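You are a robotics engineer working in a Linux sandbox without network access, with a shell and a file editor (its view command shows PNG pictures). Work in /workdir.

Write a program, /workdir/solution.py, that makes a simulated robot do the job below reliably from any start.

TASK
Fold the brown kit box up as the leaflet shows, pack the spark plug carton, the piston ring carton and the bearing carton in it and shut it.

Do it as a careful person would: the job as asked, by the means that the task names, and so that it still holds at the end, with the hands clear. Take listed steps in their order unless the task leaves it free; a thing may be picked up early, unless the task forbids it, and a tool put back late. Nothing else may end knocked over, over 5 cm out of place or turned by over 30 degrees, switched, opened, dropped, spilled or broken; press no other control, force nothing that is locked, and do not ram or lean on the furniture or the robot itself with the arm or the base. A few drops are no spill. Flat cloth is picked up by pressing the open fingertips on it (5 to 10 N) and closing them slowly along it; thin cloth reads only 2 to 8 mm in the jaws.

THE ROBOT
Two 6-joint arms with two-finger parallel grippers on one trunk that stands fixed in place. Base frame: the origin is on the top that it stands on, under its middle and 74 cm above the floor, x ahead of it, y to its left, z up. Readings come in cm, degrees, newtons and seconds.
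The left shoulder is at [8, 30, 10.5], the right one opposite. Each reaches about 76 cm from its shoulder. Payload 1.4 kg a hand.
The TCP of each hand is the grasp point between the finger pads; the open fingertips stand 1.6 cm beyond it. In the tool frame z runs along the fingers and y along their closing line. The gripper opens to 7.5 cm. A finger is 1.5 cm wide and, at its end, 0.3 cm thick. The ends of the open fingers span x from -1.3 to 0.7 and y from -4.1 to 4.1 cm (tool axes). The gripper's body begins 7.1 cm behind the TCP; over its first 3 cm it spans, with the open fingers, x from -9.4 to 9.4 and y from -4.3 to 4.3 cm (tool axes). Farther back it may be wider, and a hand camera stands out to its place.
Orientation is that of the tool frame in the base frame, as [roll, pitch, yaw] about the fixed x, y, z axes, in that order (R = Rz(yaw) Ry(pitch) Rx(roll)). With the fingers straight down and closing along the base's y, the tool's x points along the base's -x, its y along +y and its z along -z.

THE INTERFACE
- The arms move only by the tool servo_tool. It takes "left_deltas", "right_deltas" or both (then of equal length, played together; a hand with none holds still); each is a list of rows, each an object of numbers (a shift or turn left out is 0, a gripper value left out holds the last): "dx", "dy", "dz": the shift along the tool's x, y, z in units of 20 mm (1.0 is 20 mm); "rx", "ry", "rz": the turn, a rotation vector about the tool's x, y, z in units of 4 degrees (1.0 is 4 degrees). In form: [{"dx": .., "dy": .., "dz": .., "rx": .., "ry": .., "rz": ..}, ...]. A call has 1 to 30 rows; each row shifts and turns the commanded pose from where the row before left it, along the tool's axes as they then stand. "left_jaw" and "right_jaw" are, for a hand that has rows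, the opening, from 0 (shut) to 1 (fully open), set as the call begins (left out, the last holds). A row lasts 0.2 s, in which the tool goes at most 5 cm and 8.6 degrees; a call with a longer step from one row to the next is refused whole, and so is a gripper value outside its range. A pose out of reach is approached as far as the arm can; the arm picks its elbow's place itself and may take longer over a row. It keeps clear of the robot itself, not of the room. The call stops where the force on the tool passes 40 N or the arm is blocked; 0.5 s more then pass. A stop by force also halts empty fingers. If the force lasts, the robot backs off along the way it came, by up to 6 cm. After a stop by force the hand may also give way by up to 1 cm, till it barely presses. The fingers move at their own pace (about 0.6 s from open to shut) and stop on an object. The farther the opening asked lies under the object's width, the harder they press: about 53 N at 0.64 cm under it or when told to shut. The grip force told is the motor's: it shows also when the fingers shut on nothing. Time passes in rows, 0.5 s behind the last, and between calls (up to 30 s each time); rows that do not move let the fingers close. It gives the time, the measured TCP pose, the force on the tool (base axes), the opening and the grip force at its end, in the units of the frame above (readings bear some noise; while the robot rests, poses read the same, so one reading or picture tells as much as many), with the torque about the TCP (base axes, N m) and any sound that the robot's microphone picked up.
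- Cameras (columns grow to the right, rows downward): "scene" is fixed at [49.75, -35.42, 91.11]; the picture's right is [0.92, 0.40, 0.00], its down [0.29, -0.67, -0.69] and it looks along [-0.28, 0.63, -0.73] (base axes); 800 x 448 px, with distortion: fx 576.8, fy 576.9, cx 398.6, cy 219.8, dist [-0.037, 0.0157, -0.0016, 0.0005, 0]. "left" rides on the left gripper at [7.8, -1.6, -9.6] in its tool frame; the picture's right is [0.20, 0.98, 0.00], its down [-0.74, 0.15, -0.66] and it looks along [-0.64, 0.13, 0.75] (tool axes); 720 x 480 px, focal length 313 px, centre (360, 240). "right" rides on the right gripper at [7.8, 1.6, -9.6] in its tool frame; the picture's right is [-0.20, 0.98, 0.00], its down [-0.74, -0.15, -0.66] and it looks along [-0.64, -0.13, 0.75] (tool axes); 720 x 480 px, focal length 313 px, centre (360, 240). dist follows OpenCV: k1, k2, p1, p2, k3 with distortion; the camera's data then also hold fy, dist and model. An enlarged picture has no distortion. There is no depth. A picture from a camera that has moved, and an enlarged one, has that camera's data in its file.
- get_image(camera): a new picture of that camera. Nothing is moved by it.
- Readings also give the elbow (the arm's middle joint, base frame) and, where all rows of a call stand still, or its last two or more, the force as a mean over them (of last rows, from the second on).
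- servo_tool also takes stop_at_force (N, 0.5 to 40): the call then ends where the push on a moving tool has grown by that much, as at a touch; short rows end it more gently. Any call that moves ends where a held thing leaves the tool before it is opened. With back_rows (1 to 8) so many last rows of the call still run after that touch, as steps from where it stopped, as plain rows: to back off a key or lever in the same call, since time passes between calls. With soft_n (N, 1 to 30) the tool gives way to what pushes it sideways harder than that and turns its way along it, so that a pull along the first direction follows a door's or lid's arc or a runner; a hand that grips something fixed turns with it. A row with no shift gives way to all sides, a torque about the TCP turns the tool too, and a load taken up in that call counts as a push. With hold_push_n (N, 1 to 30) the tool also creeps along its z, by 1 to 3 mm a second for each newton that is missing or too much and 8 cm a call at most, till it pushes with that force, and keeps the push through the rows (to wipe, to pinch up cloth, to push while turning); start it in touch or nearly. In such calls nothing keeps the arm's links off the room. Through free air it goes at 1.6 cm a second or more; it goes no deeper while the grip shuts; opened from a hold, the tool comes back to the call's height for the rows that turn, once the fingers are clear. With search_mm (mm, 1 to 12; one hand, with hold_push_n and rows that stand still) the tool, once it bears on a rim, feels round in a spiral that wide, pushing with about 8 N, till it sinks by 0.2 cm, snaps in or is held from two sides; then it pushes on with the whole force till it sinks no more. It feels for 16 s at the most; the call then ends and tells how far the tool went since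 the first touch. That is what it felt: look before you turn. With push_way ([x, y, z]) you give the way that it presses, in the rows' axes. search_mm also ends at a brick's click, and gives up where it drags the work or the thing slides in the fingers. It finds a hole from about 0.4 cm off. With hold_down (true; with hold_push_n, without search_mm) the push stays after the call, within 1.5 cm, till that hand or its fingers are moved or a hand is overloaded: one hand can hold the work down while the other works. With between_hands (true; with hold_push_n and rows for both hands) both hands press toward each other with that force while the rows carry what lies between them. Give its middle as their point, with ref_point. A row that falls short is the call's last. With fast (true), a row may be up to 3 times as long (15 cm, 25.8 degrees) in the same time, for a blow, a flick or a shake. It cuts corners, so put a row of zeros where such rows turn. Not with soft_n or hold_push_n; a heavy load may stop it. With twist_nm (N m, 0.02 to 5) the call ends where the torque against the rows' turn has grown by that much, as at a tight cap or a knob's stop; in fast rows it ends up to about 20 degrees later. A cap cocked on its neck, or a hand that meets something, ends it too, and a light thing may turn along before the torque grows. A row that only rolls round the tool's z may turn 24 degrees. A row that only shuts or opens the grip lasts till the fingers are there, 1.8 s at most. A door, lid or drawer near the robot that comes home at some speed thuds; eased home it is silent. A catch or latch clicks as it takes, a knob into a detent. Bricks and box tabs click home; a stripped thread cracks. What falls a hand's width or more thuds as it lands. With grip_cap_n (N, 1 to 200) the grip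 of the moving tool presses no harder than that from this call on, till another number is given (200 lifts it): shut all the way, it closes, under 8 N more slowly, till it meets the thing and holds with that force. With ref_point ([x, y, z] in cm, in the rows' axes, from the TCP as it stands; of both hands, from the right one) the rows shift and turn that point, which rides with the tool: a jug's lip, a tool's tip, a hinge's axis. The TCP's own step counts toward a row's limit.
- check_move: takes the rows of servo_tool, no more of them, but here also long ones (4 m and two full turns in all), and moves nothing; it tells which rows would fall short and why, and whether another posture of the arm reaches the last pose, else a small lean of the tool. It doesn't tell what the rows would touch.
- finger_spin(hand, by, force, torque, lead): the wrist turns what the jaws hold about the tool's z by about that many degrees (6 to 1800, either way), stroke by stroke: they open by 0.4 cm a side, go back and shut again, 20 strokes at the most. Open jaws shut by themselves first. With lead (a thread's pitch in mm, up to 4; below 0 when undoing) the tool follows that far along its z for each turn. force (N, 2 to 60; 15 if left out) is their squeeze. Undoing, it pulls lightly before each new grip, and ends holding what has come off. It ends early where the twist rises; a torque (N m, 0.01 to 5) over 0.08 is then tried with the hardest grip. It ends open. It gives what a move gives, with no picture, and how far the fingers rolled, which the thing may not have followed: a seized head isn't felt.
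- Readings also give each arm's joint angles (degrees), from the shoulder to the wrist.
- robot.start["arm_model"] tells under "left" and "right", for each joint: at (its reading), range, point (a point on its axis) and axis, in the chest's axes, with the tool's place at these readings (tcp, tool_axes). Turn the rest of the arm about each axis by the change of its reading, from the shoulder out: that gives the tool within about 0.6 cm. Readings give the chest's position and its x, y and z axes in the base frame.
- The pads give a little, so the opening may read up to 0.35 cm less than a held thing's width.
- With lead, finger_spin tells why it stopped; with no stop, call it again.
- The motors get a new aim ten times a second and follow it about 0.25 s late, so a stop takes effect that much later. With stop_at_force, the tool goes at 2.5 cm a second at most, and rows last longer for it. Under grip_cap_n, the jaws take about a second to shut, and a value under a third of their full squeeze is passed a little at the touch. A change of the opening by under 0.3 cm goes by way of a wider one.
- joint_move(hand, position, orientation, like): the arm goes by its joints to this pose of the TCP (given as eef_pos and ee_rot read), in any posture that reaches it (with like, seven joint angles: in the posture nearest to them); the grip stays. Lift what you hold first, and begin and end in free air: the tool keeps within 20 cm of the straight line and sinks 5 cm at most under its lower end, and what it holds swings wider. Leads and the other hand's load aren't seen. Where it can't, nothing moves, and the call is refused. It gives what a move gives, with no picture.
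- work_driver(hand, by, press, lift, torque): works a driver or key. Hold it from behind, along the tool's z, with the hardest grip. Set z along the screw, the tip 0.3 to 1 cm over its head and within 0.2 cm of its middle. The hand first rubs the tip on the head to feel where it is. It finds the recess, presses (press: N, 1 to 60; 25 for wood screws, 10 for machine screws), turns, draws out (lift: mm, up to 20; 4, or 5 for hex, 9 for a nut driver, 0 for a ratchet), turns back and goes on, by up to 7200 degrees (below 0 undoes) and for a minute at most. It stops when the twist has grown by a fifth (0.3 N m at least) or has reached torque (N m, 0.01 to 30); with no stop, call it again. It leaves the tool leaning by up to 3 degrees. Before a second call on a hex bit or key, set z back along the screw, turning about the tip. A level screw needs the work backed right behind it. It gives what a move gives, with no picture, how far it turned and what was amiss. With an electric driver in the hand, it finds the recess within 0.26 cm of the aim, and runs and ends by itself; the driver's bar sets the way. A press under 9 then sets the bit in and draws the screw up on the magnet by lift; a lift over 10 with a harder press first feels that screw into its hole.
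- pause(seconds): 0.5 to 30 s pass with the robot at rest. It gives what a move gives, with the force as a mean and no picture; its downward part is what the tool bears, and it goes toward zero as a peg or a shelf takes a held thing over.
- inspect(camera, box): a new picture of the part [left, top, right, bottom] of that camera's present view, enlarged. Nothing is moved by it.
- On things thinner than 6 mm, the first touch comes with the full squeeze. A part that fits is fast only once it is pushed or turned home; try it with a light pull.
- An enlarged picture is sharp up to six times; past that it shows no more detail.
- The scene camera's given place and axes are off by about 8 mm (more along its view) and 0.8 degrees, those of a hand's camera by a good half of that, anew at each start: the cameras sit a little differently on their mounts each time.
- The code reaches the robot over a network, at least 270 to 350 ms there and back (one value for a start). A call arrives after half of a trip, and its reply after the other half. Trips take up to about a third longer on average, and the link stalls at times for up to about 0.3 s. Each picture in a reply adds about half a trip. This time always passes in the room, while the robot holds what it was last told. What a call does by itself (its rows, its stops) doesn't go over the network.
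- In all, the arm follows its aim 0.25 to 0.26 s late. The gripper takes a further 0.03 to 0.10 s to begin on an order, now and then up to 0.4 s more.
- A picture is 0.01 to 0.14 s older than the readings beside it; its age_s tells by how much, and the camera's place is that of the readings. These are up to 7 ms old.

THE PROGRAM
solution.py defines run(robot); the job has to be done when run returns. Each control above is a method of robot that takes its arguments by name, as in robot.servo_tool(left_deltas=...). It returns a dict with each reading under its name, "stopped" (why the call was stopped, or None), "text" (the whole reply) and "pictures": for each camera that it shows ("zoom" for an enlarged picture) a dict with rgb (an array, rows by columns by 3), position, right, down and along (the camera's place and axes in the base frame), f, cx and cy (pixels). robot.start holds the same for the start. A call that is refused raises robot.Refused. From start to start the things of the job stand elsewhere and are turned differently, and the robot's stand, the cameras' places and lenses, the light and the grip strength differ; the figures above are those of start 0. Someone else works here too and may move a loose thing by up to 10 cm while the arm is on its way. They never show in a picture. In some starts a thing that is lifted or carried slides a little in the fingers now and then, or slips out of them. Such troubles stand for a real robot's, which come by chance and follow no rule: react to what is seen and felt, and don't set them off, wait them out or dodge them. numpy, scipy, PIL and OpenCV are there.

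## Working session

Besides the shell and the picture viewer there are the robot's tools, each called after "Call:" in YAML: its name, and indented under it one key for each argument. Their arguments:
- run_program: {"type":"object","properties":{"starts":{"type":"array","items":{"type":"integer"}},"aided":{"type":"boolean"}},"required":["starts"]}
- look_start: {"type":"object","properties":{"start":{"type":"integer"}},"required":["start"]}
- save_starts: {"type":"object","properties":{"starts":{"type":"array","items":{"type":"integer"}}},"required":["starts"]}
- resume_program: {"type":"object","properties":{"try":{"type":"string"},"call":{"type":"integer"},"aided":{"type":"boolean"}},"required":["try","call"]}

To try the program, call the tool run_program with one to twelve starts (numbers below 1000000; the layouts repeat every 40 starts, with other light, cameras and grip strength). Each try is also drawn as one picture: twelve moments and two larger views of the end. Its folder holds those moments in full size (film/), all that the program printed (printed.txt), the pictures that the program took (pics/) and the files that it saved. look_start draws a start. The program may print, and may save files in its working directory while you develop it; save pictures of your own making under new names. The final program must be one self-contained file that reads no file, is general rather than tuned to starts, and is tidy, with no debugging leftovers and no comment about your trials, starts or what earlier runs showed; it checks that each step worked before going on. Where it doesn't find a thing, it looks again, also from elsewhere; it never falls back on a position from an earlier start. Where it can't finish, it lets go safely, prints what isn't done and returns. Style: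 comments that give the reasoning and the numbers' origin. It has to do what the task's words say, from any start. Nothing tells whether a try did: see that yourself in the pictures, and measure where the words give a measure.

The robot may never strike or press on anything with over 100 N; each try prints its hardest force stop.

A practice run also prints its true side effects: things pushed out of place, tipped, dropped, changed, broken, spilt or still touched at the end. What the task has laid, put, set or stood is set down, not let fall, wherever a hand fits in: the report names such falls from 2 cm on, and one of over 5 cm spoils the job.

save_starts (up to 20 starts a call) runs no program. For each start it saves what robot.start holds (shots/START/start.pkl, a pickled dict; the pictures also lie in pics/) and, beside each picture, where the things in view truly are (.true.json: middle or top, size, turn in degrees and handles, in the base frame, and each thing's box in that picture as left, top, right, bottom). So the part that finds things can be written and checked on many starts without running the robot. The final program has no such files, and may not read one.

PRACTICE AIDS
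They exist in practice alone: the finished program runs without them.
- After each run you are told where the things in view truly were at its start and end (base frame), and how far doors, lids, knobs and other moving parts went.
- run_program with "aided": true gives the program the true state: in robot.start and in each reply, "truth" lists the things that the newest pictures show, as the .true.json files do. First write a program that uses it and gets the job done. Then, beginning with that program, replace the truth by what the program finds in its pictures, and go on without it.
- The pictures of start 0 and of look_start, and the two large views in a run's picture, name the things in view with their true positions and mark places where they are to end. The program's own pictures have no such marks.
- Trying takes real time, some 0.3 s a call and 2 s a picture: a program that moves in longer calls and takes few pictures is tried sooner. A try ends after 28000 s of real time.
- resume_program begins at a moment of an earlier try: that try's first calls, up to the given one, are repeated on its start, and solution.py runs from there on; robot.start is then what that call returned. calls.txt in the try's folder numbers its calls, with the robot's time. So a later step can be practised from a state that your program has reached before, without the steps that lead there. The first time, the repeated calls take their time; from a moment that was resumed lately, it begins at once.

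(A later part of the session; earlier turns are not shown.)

View /workdir/v/m0.png

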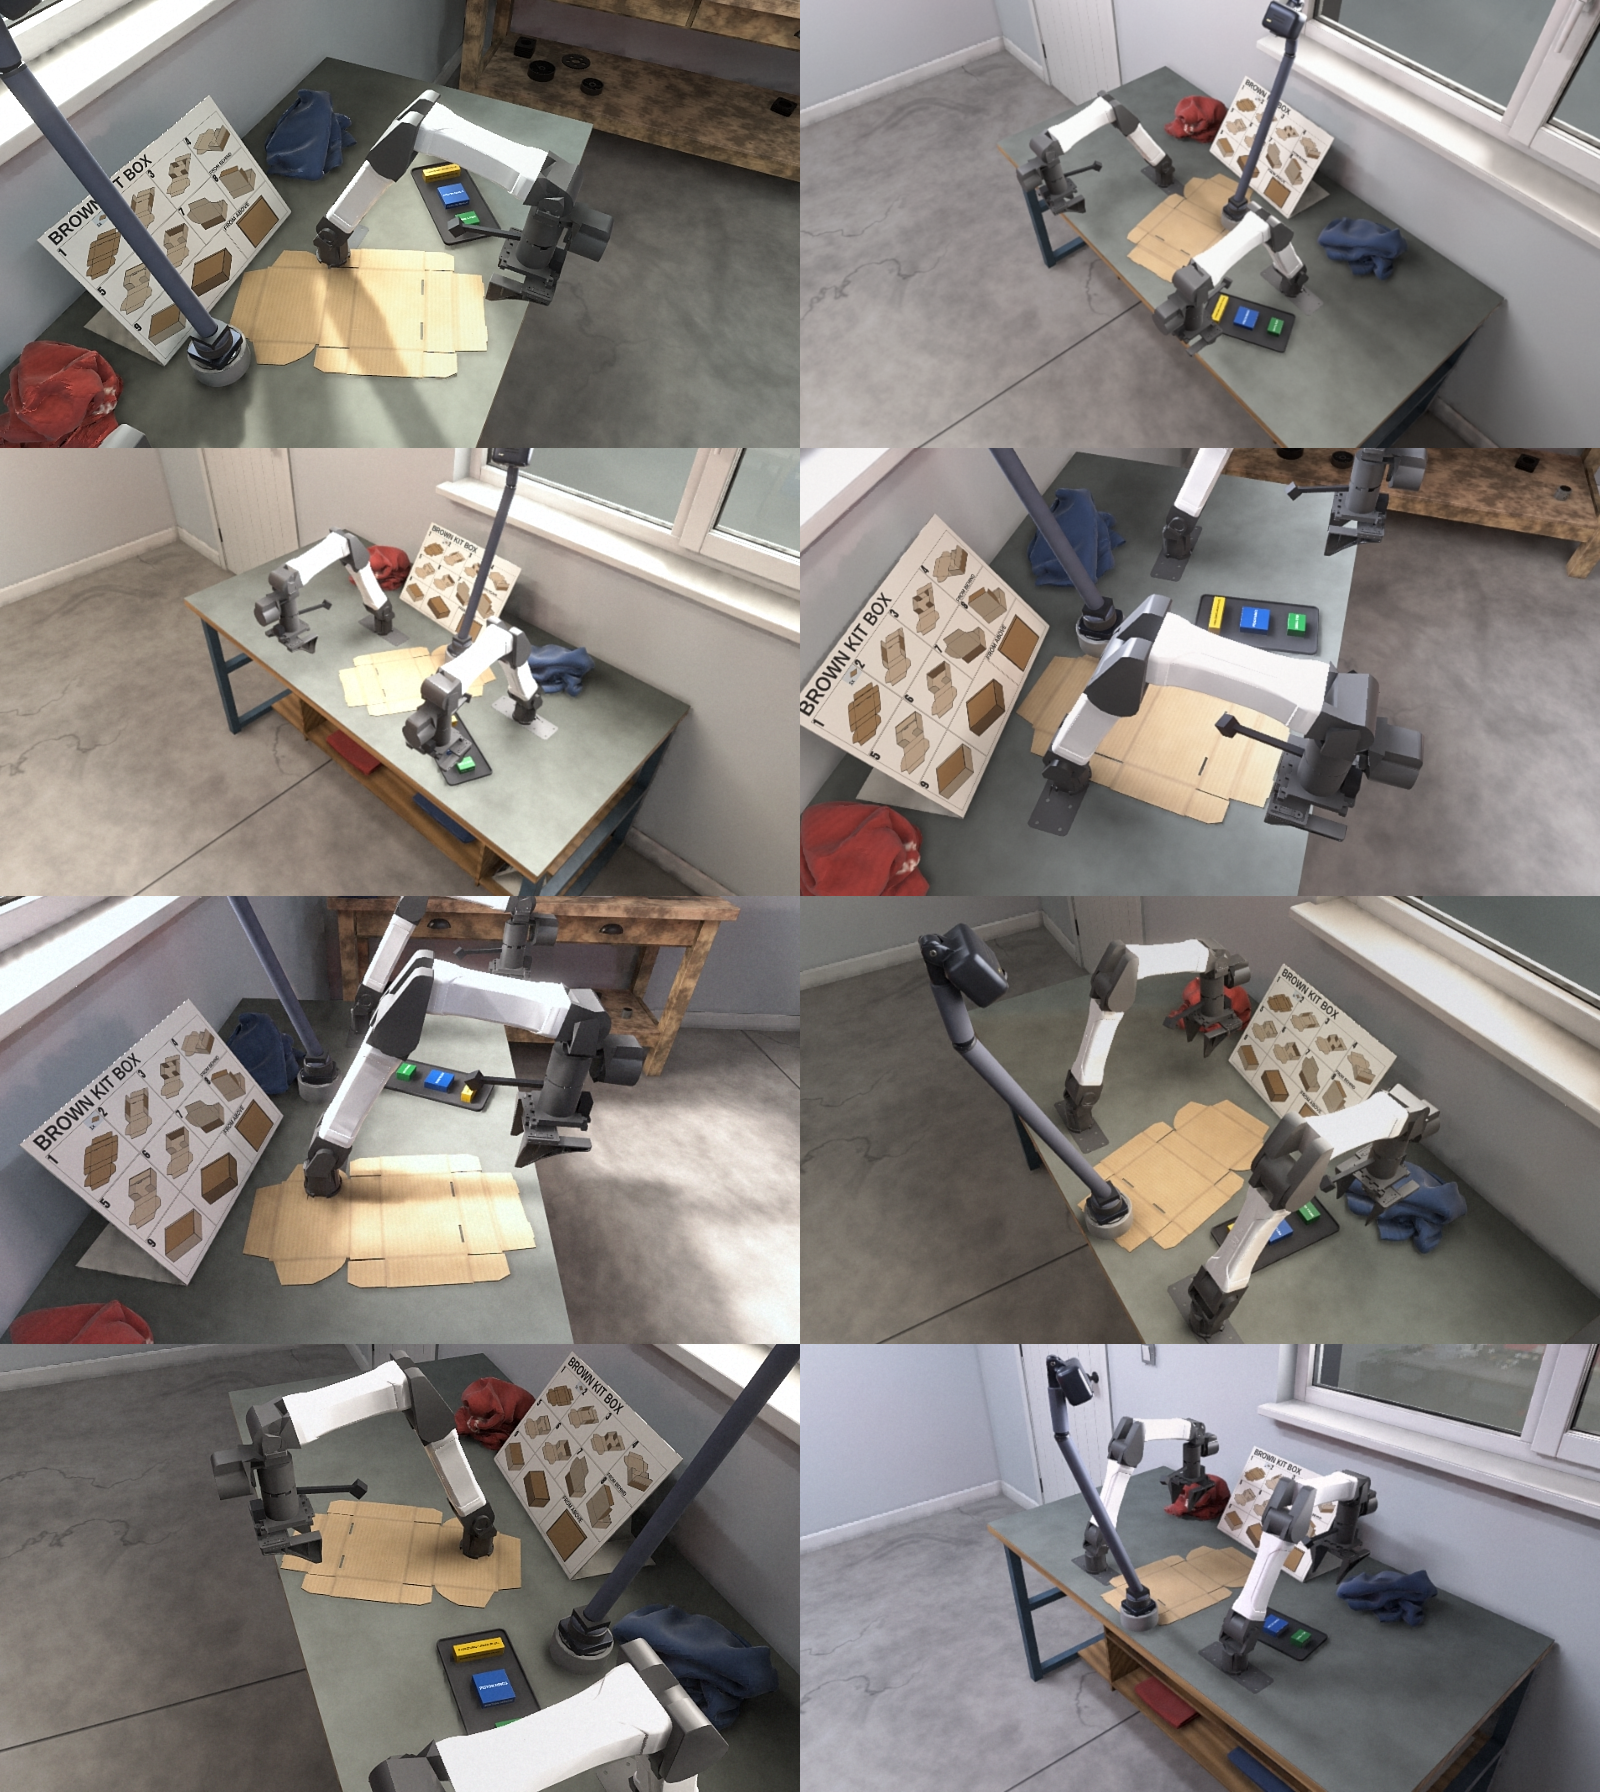

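View /workdir/v/m8.png

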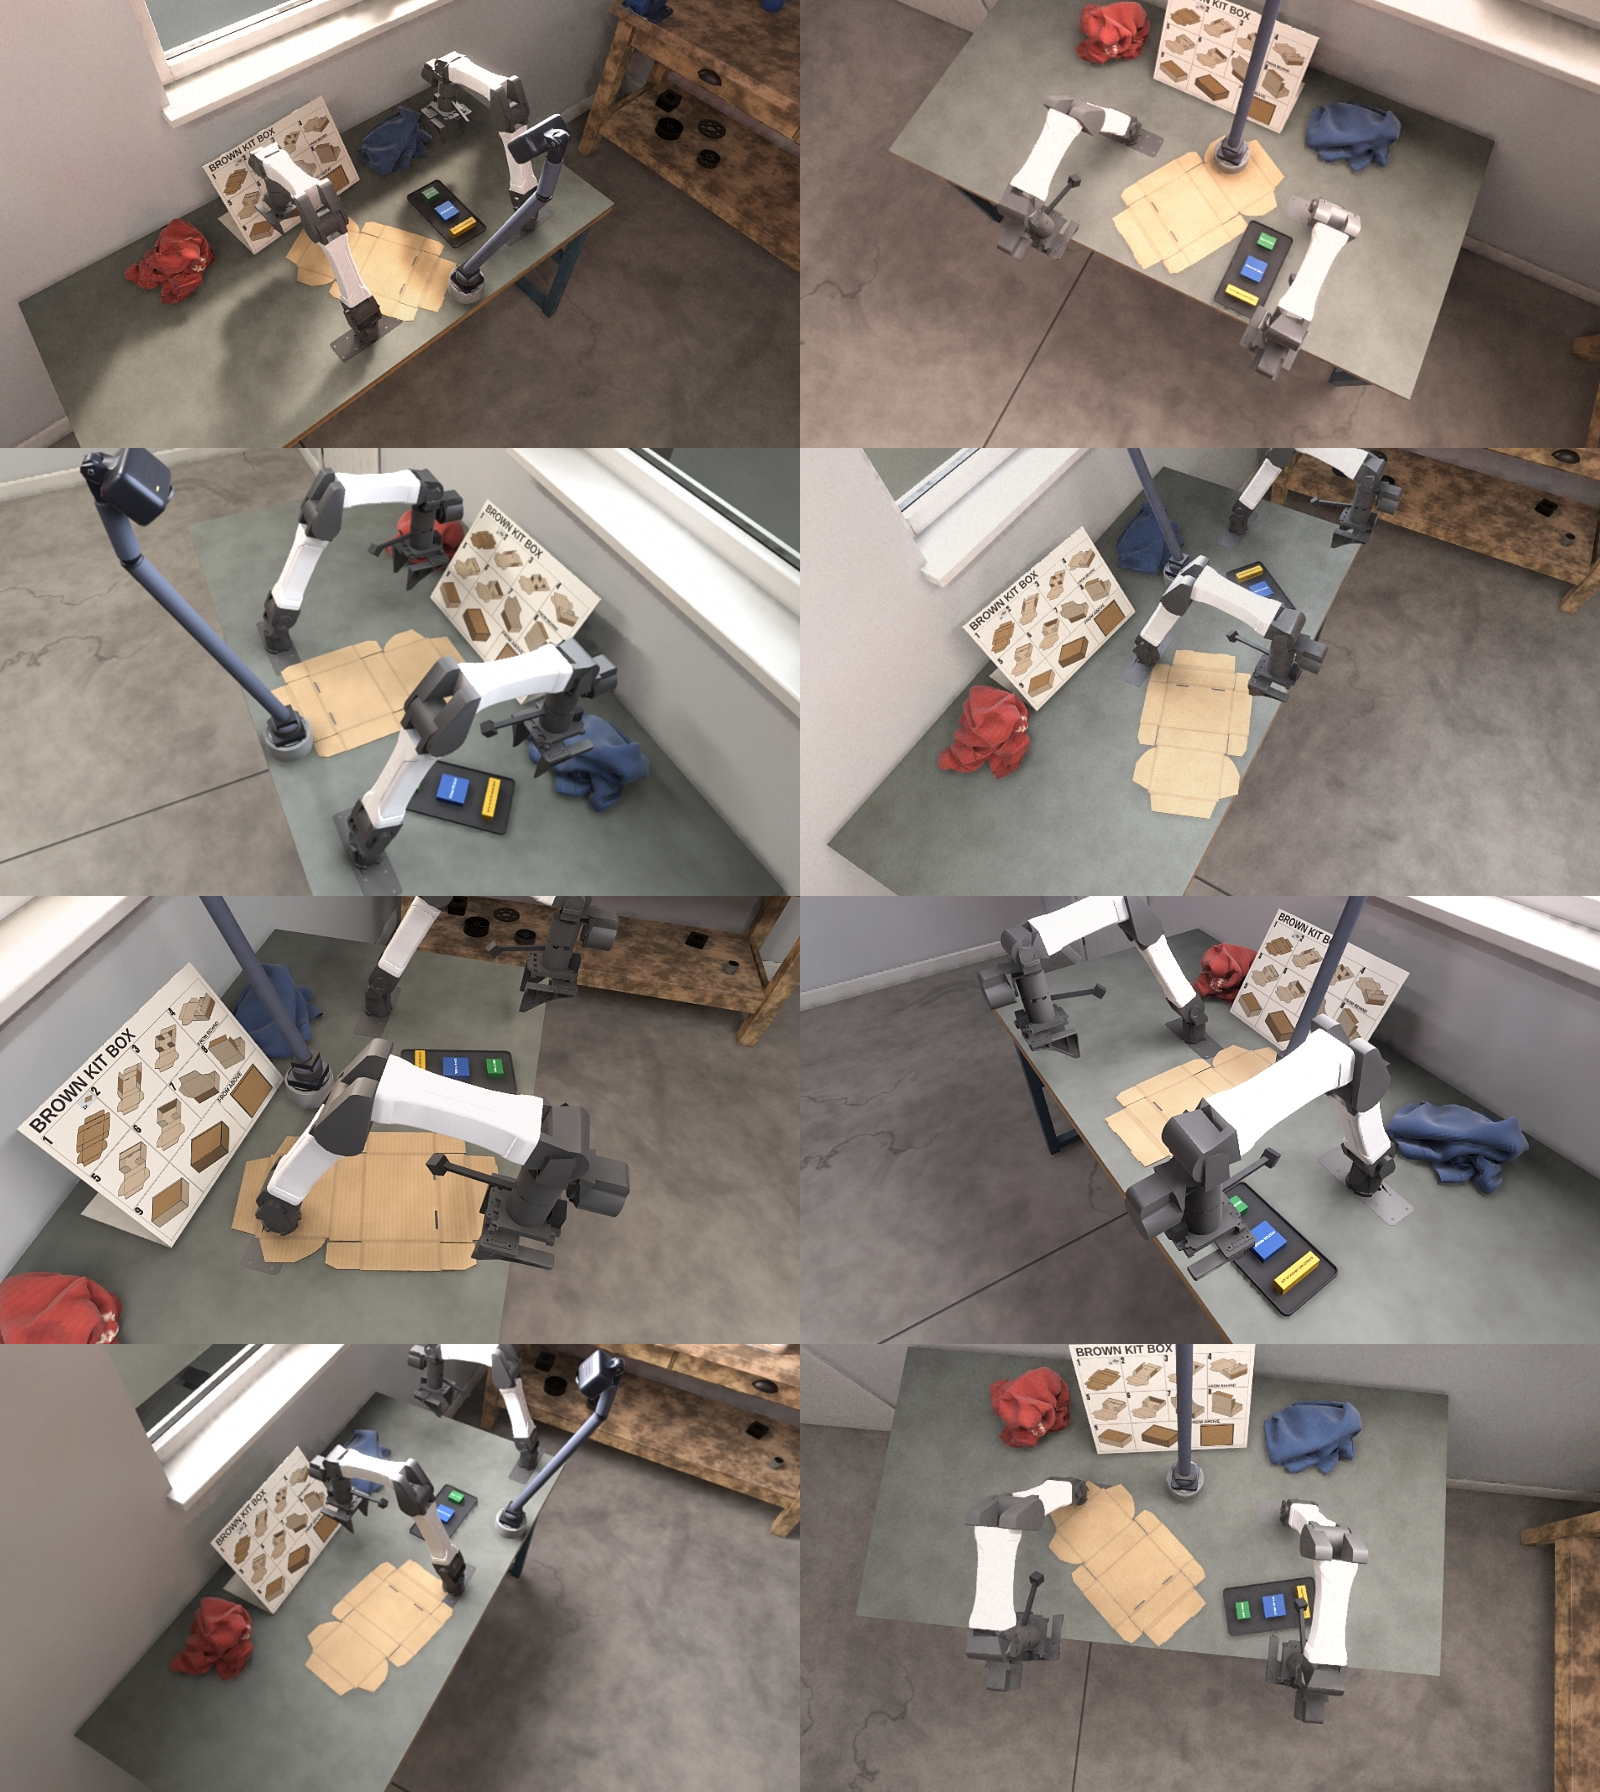

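View /workdir/v/m16.png

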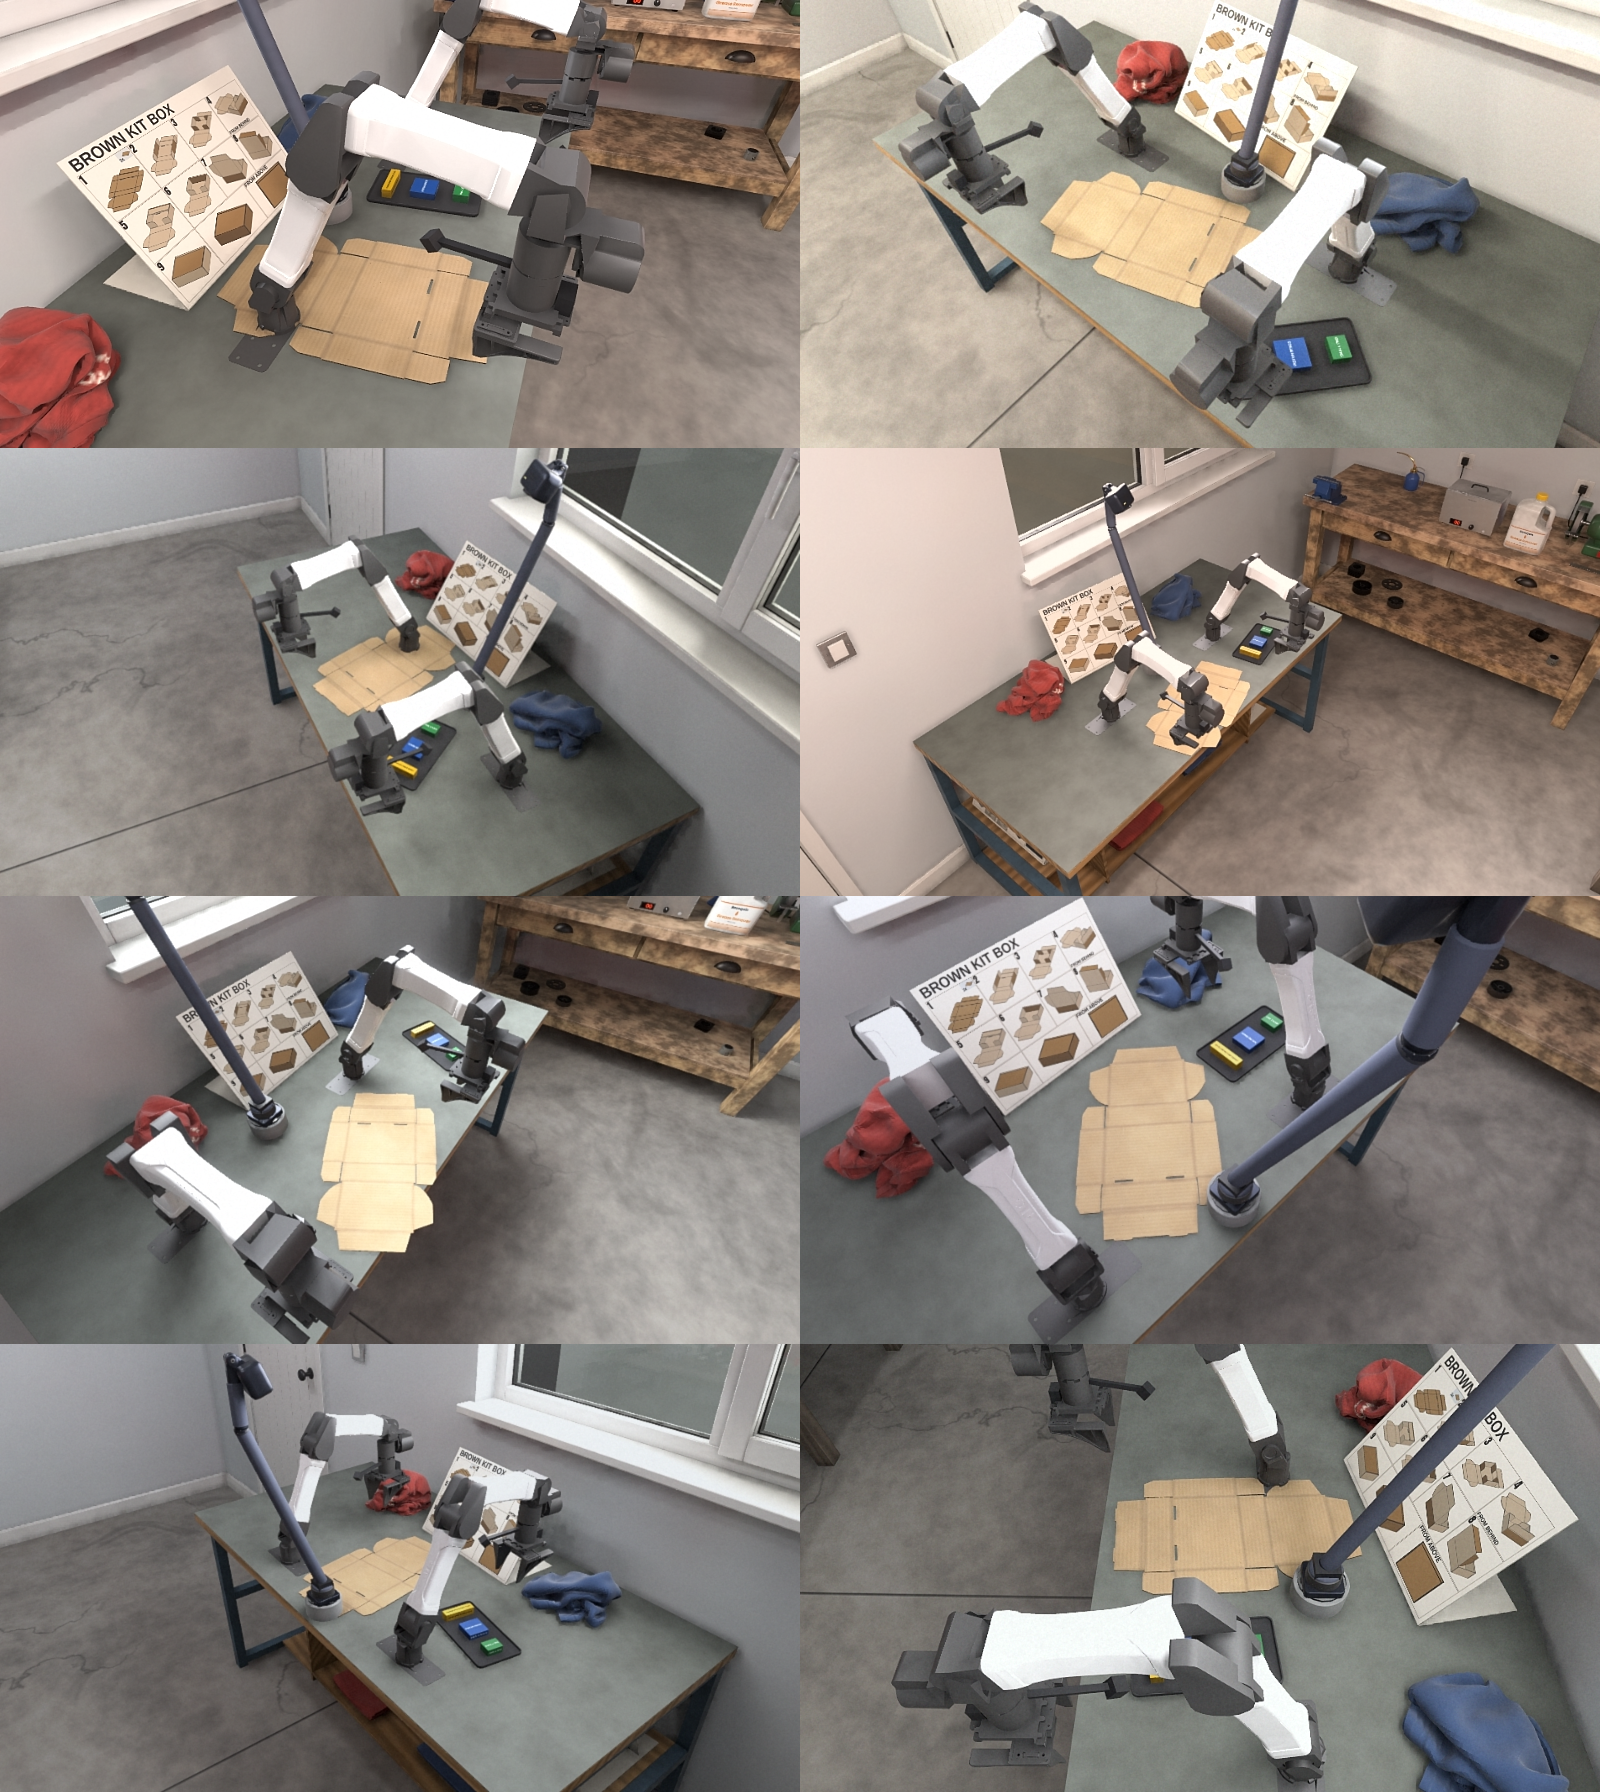

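View /workdir/v/m24.png

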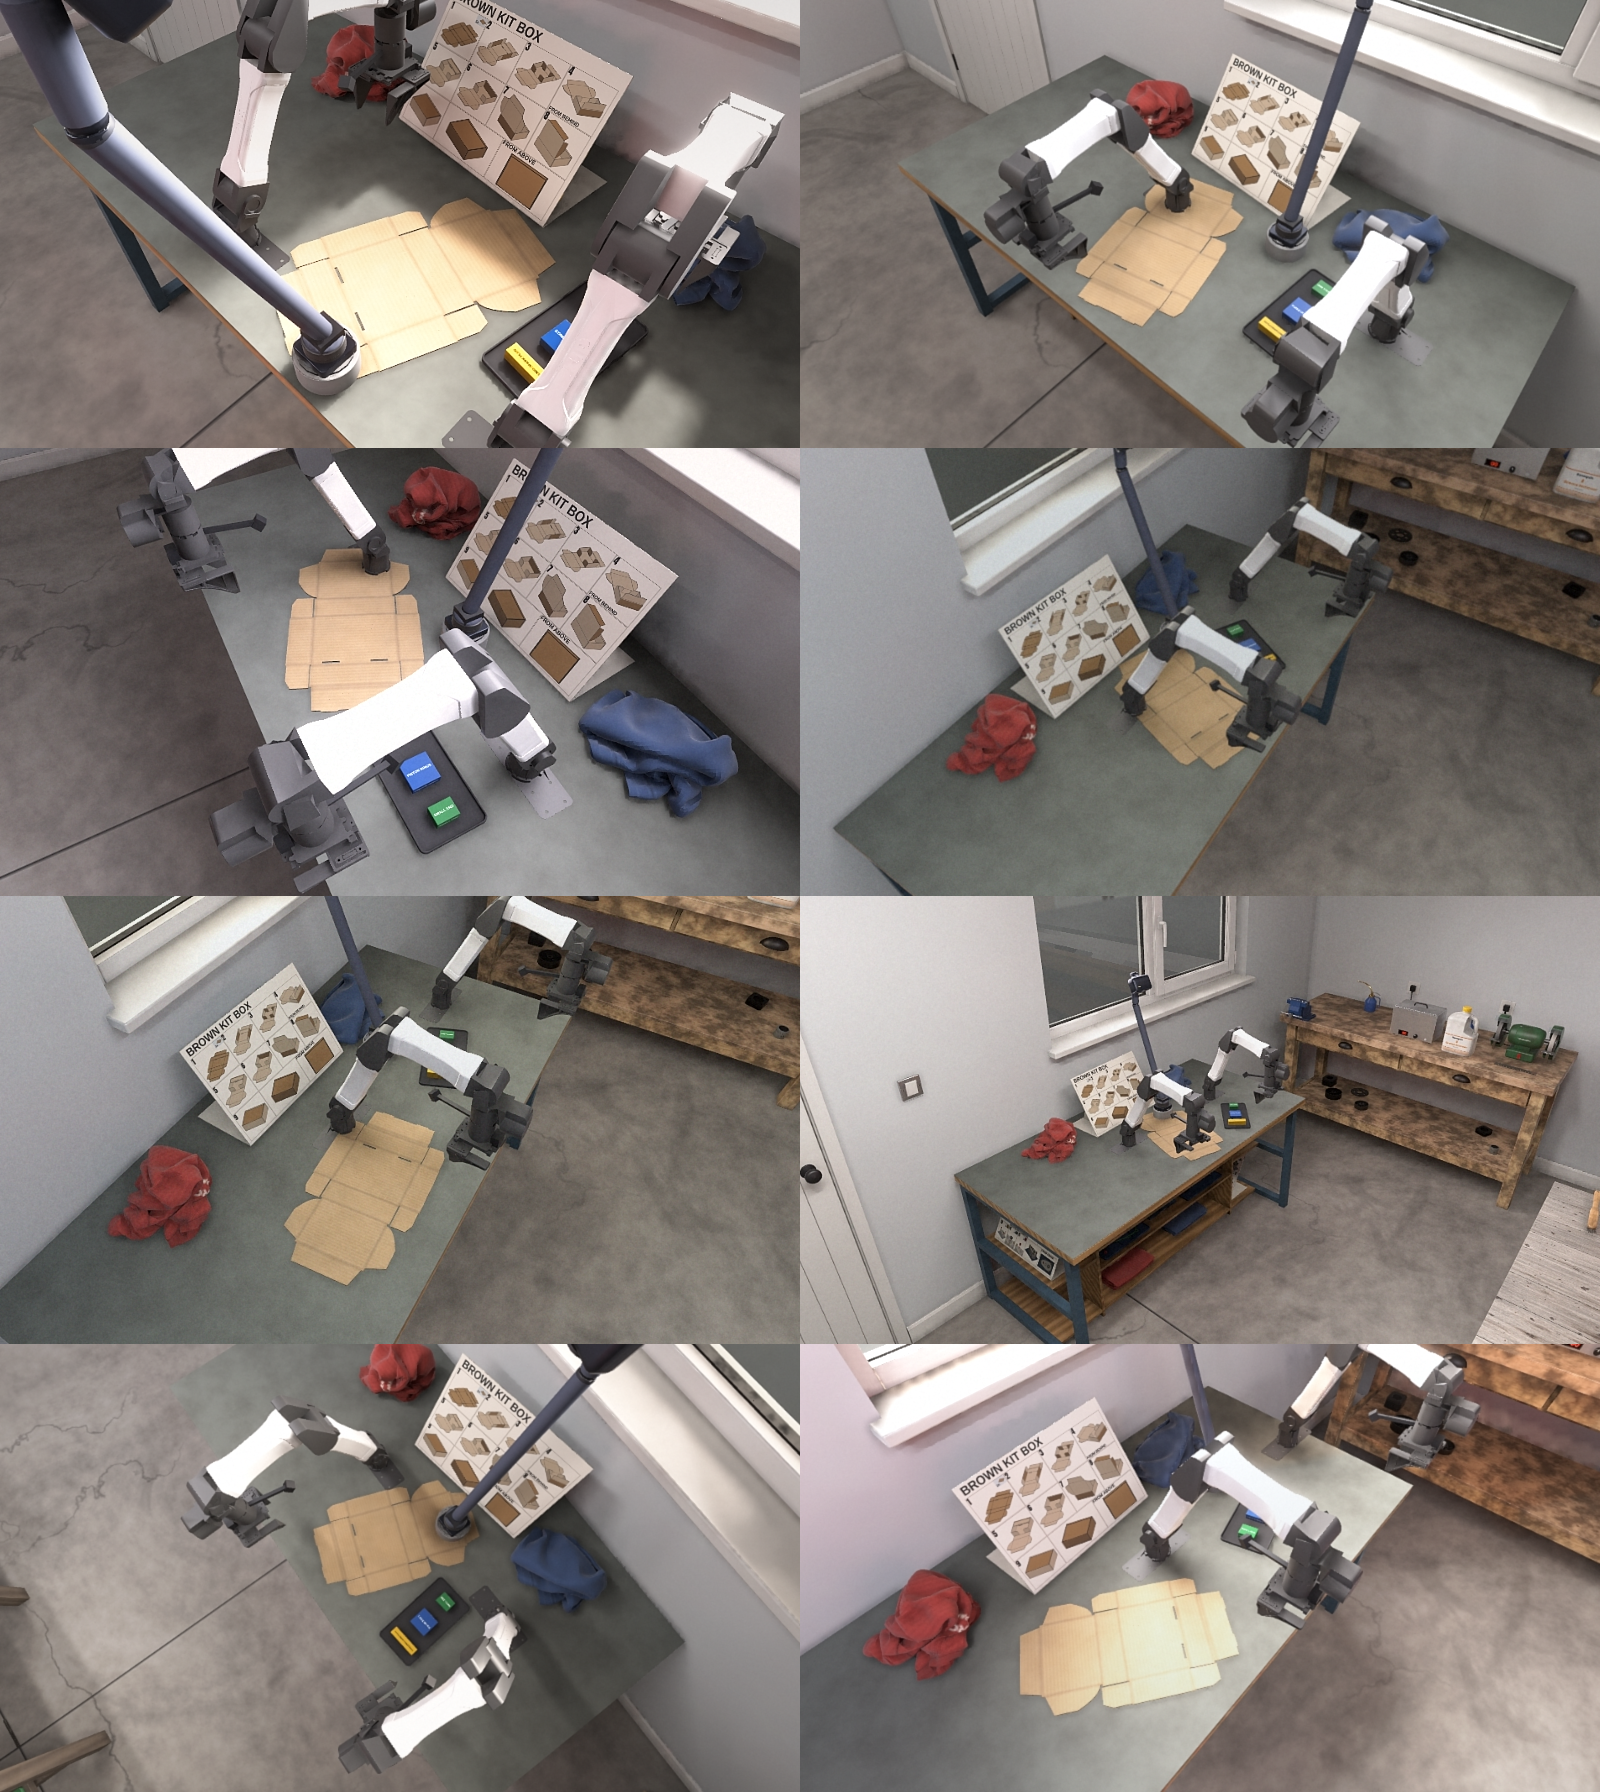

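View /workdir/v/m32.png

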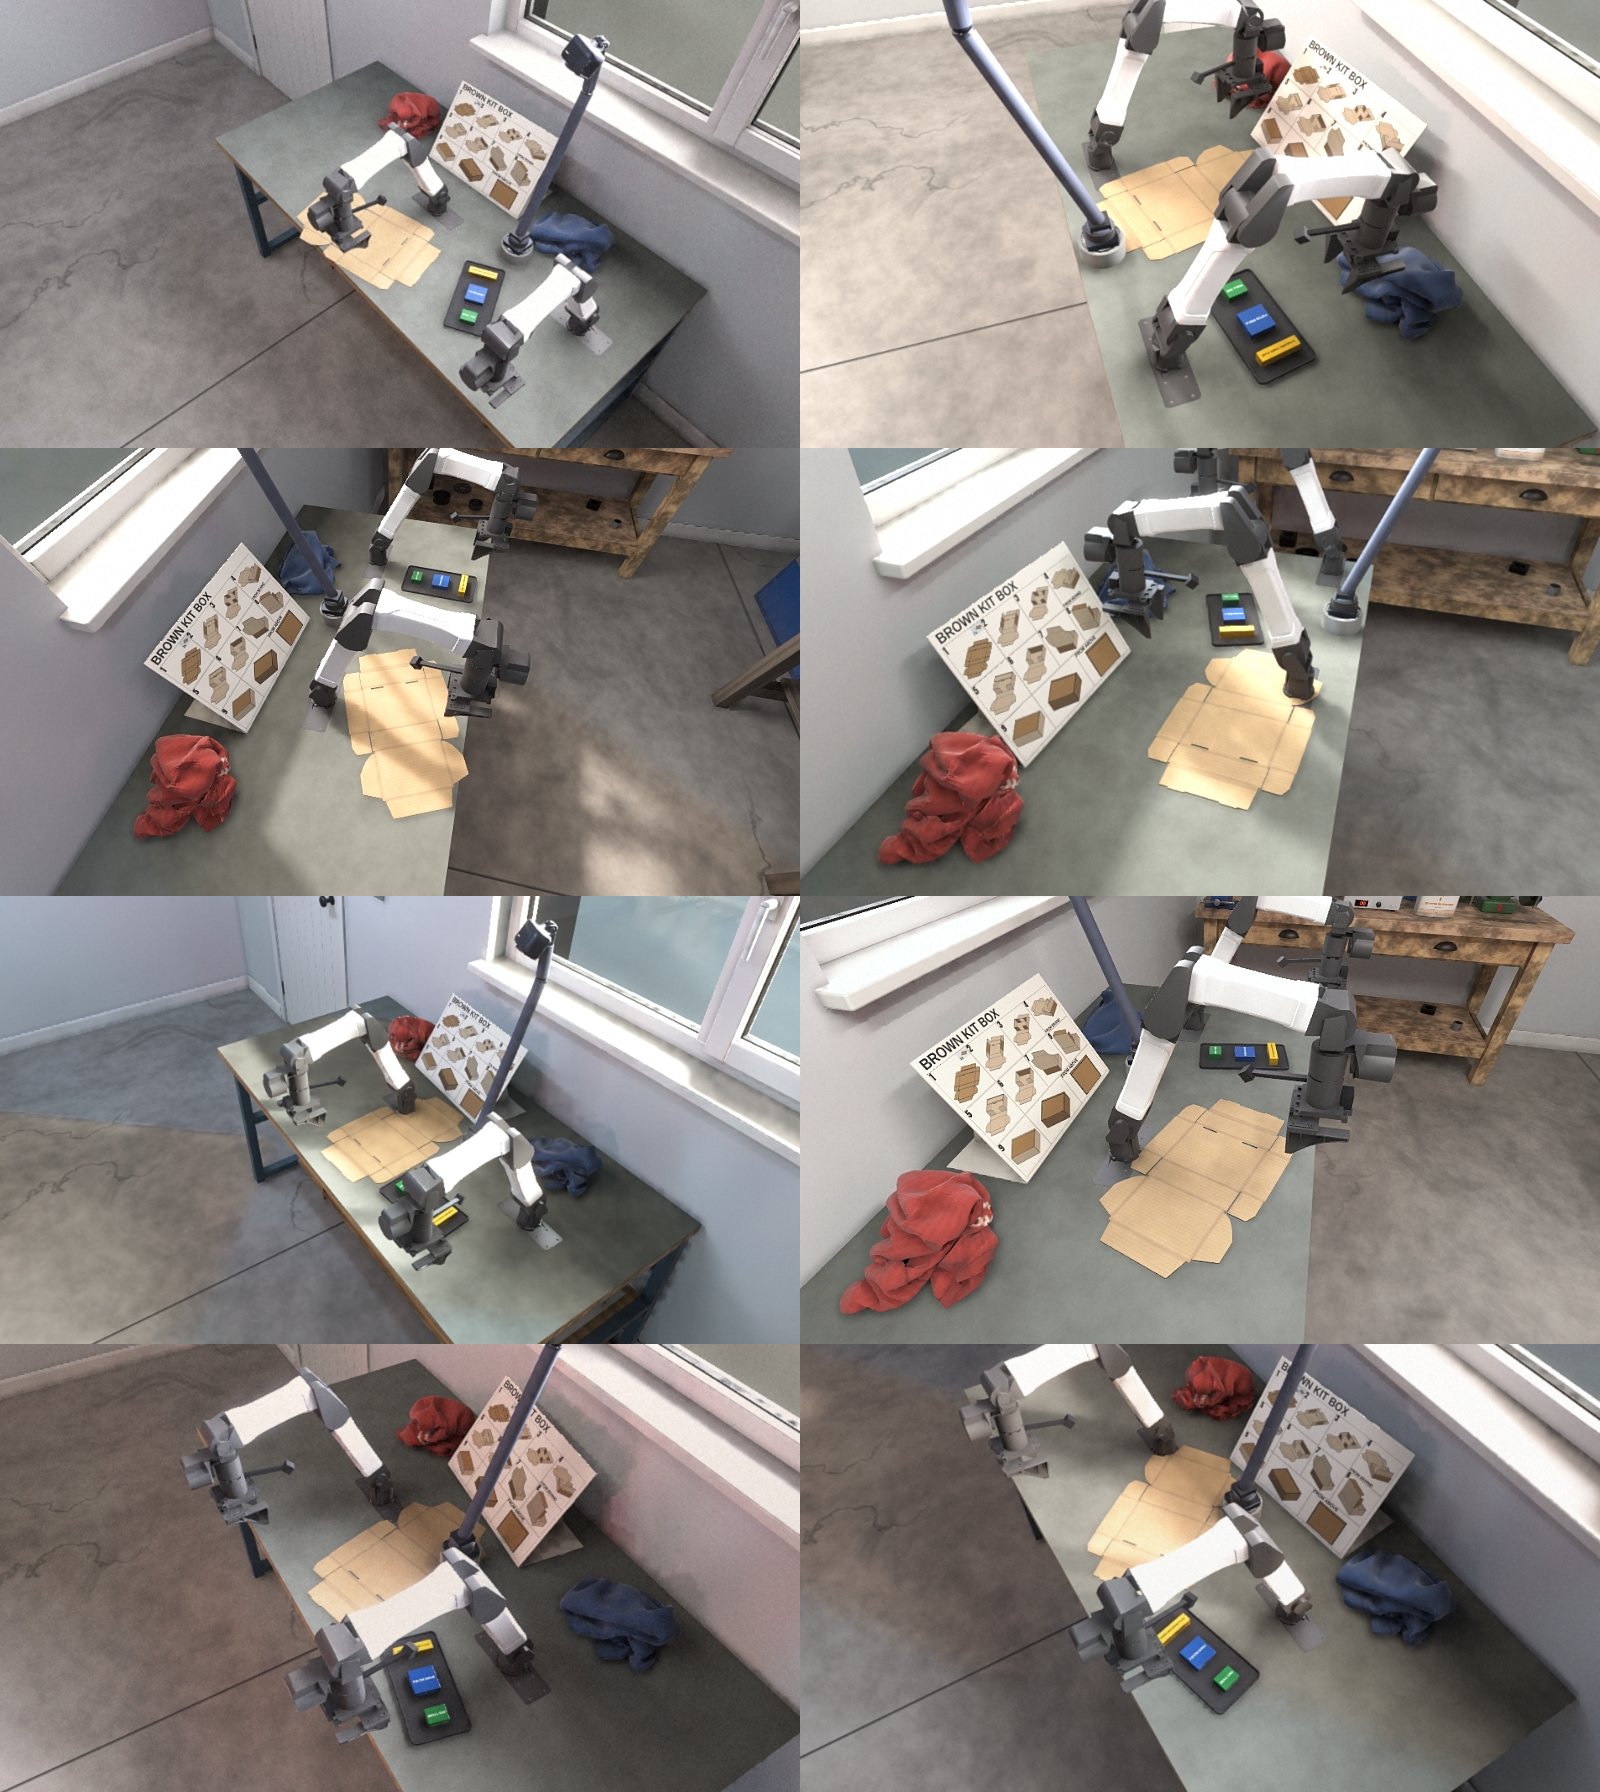

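```bash
cd /workdir && cat > solution.py <<'E'
from PIL import Image
import json
def run(robot):
    print(json.dumps(robot.start.get('truth')))
    for i,b in enumerate([[15,100,290,395],[30,190,170,330],[90,140,230,280],[150,110,290,250],[100,260,240,400],[170,170,310,310],[235,245,545,400],[390,250,545,395],[235,250,390,395]]):
        r=robot.inspect(camera='scene',box=b)
        p=r['pictures']['zoom']
        print({k:(v if k!='rgb' else v.shape) for k,v in p.items()})
        Image.fromarray(p['rgb']).save(f'z{i}.png')
    print(r['text']); print(r.keys())
    print([a for a in dir(robot) if not a.startswith('_')])
E
```

```text
(no output)
```

Call:
run_program:
  starts: [4]
  aided: true

```text
start 4: the program ran to its end; ended at 7 s after 9 calls; force stops 0; side effects: none; picture: runs/003_start4/film.png
truly, at the start (base frame, cm): brown kit box middle [24.2, -35.2, 0.2], turned 97.0 degrees; spark plug carton middle [34.7, 1.5, 1.5], turned -110.0 degrees; brown kit box inside top [24.0, -35.2, 0.3], turned 97.0 degrees; piston ring carton middle [27.4, 4.2, 1.3], turned -110.0 degrees; bearing carton middle [19.5, 7.0, 1.4], turned -110.0 degrees; brown kit box inner wall middle [39.5, -33.2, 0.2], turned to -0.0 degrees (shut 90.0, open 0.0); brown kit box wall top middle [36.6, -33.6, 0.2], turned to -0.0 degrees (shut 90.0, open 0.0); brown kit box front wall middle [33.7, -34.0, 0.2], turned to -0.0 degrees (shut 90.0, open 0.0); brown kit box right front ear middle [32.1, -22.3, 0.2], turned to -0.0 degrees (shut 90.0, open 0.0); brown kit box left front ear middle [35.1, -45.7, 0.2], turned to -0.0 degrees (shut 90.0, open 0.0); brown kit box right side middle [22.7, -23.4, 0.2], turned to -0.0 degrees (shut 90.0, open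 0.0); brown kit box left side middle [25.6, -46.9, 0.2], turned to -0.0 degrees (shut 90.0, open 0.0); brown kit box back wall middle [14.7, -36.3, 0.2], turned to -0.0 degrees (shut 90.0, open 0.0); brown kit box right back ear middle [13.3, -24.6, 0.2], turned to 0.0 degrees (shut 90.0, open 0.0); spares tray middle [27.0, 4.3, 0.5], turned -110.0 degrees; brown kit box left back ear middle [16.2, -48.0, 0.2], turned to 0.0 degrees (shut 90.0, open 0.0)
truly, at the end (base frame, cm): brown kit box middle [24.2, -35.2, 0.2], turned 97.0 degrees; spark plug carton middle [34.7, 1.5, 1.5], turned -110.0 degrees; brown kit box inside top [24.0, -35.2, 0.3], turned 97.0 degrees; piston ring carton middle [27.4, 4.2, 1.3], turned -110.0 degrees; bearing carton middle [19.5, 7.0, 1.4], turned -110.0 degrees; brown kit box inner wall middle [39.5, -33.2, 0.2], turned to -0.0 degrees (shut 90.0, open 0.0); brown kit box wall top middle [36.6, -33.6, 0.2], turned to -0.0 degrees (shut 90.0, open 0.0); brown kit box front wall middle [33.7, -34.0, 0.2], turned to -0.0 degrees (shut 90.0, open 0.0); brown kit box right front ear middle [32.1, -22.3, 0.2], turned to -0.0 degrees (shut 90.0, open 0.0); brown kit box left front ear middle [35.1, -45.7, 0.2], turned to -0.0 degrees (shut 90.0, open 0.0); brown kit box right side middle [22.7, -23.4, 0.2], turned to -0.0 degrees (shut 90.0, open 0.0); brown kit box left side middle [25.6, -46.9, 0.2], turned to -0.0 degrees (shut 90.0, open 0.0); brown kit box back wall middle [14.7, -36.3, 0.2], turned to -0.0 degrees (shut 90.0, open 0.0); brown kit box right back ear middle [13.3, -24.6, 0.2], turned to 0.0 degrees (shut 90.0, open 0.0); spares tray middle [27.0, 4.3, 0.5], turned -110.0 degrees; brown kit box left back ear middle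 [16.2, -48.0, 0.2], turned to 0.0 degrees (shut 90.0, open 0.0)
truly, parts that move: brown kit box inner wall turns from 90 (shut) to 0 (open) degrees: -0 at the start, -0 to -0 on the way, -0 at the end; brown kit box wall top turns from 90 (shut) to 0 (open) degrees: -0 at the start, -0 to -0 on the way, -0 at the end; brown kit box front wall turns from 90 (shut) to 0 (open) degrees: -0 at the start, -0 to -0 on the way, -0 at the end; brown kit box right front ear turns from 90 (shut) to 0 (open) degrees: -0 at the start, -0 to -0 on the way, -0 at the end; brown kit box left front ear turns from 90 (shut) to 0 (open) degrees: -0 at the start, -0 to -0 on the way, -0 at the end; brown kit box right side turns from 90 (shut) to 0 (open) degrees: -0 at the start, -0 to -0 on the way, -0 at the end; brown kit box left side turns from 90 (shut) to 0 (open) degrees: -0 at the start, -0 to -0 on the way, -0 at the end; brown kit box back wall turns from 90 (shut) to 0 (open) degrees: -0 at the start, -0 to -0 on the way, -0 at the end
, 0.2], "now": 0.0, "shut_open": [90.0, 0.0]}]
{'position': array([ 22.92, -92.63,  66.44]), 'right': array([0.9981, 0.0617, 0.    ]), 'down': array([ 0.0383, -0.6191, -0.7844]), 'along': array([-0.0484,  0.7829, -0.6203]), 'f': 733.1, 'cx': 626.6, 'cy': 180.6, 'age_s': 0.091, 'rgb': (448, 800, 3)}
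{'position': array([ 22.92, -92.63,  66.44]), 'right': array([0.9981, 0.0617, 0.    ]), 'down': array([ 0.0383, -0.6191, -0.7844]), 'along': array([-0.0484,  0.7829, -0.6203]), 'f': 1546.7, 'cx': 1322.2, 'cy': 93.8, 'age_s': 0.12, 'rgb': (448, 800, 3)}
{'position': array([ 22.92, -92.63,  66.44]), 'right': array([0.9981, 0.0617, 0.    ]), 'down': array([ 0.0383, -0.6191, -0.7844]), 'along': array([-0.0484,  0.7829, -0.6203]), 'f': 1555.0, 'cx': 1161.5, 'cy': 254.1, 'age_s': 0.108, 'rgb': (448, 800, 3)}
{'position': array([ 22.92, -92.63,  66.44]), 'right': array([0.9981, 0.0617, 0.    ]), 'down': array([ 0.0383, -0.6191, -0.7844]), 'along': array([-0.0484,  0.7829, -0.6203]), 'f': 1561.4, 'cx': 970.5, 'cy': 350.7, 'age_s': 0.114, 'rgb': (448, 800, 3)}
{'position': array([ 22.92, -92.63,  66.44]), 'right': array([0.9981, 0.0617, 0.    ]), 'down': array([ 0.0383, -0.6191, -0.7844]), 'along': array([-0.0484,  0.7829, -0.6203]), 'f': 1541.3, 'cx': 1124.6, 'cy': -126.8, 'age_s': 0.1, 'rgb': (448, 800, 3)}
{'position': array([ 22.92, -92.63,  66.44]), 'right': array([0.9981, 0.0617, 0.    ]), 'down': array([ 0.0383, -0.6191, -0.7844]), 'along': array([-0.0484,  0.7829, -0.6203]), 'f': 1561.4, 'cx': 906.6, 'cy': 158.5, 'age_s': 0.106, 'rgb': (448, 800, 3)}
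{'position': array([ 22.92, -92.63,  66.44]), 'right': array([0.9981, 0.0617, 0.    ]), 'down': array([ 0.0383, -0.6191, -0.7844]), 'along': array([-0.0484,  0.7829, -0.6203]), 'f': 1259.1, 'cx': 422.5, 'cy': -41.1, 'age_s': 0.105, 'rgb': (448, 800, 3)}
{'position': array([ 22.92, -92.63,  66.44]), 'right': array([0.9981, 0.0617, 0.    ]), 'down': array([ 0.0383, -0.6191, -0.7844]), 'along': array([-0.0484,  0.7829, -0.6203]), 'f': 1505.0, 'cx': 187.7, 'cy': -92.5, 'age_s': 0.111, 'rgb': (448, 800, 3)}
{'position': array([ 22.92, -92.63,  66.44]), 'right': array([0.9981, 0.0617, 0.    ]), 'down': array([ 0.0383, -0.6191, -0.7844]), 'along': array([-0.0484,  0.7829, -0.6203]), 'f': 1502.4, 'cx': 665.0, 'cy': -92.3, 'age_s': 0.113, 'rgb': (448, 800, 3)}
3.05 times; it has an f, cx and cy of its own
dict_keys(['stopped', 'text', '3.05 times; it has an f, cx and cy of its own', 'truth', 'pictures'])
['Refused', 'start']
```

```bash
cd /workdir && ls runs/003_start4 runs/003_start4/* | head -40; cd runs/003_start4; python3 -c "
from PIL import Image
import numpy as np
ims=[np.array(Image.open(f'z{i}.png')) for i in range(9)]
Image.fromarray(np.vstack([np.hstack([ims[1],ims[3]]),np.hstack([ims[4],ims[5]])])).save('/workdir/v/a.png')
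Image.fromarray(np.vstack([np.hstack([ims[8],ims[7]])])).save('/workdir/v/b.png')
"
```

```text
runs/003_start4/calls.txt
runs/003_start4/film.png
runs/003_start4/printed.txt
runs/003_start4/solution.py
runs/003_start4/z0.png
runs/003_start4/z1.png
runs/003_start4/z2.png
runs/003_start4/z3.png
runs/003_start4/z4.png
runs/003_start4/z5.png
runs/003_start4/z6.png
runs/003_start4/z7.png
runs/003_start4/z8.png

runs/003_start4:
calls.txt
film
film.png
pics
printed.txt
solution.py
z0.png
z1.png
z2.png
z3.png
z4.png
z5.png
z6.png
z7.png
z8.png

runs/003_start4/film:
00_0s.png
01_0s.png
02_0s.png
03_5s.png
04_5s.png
05_5s.png
06_5s.png
07_5s.png
```

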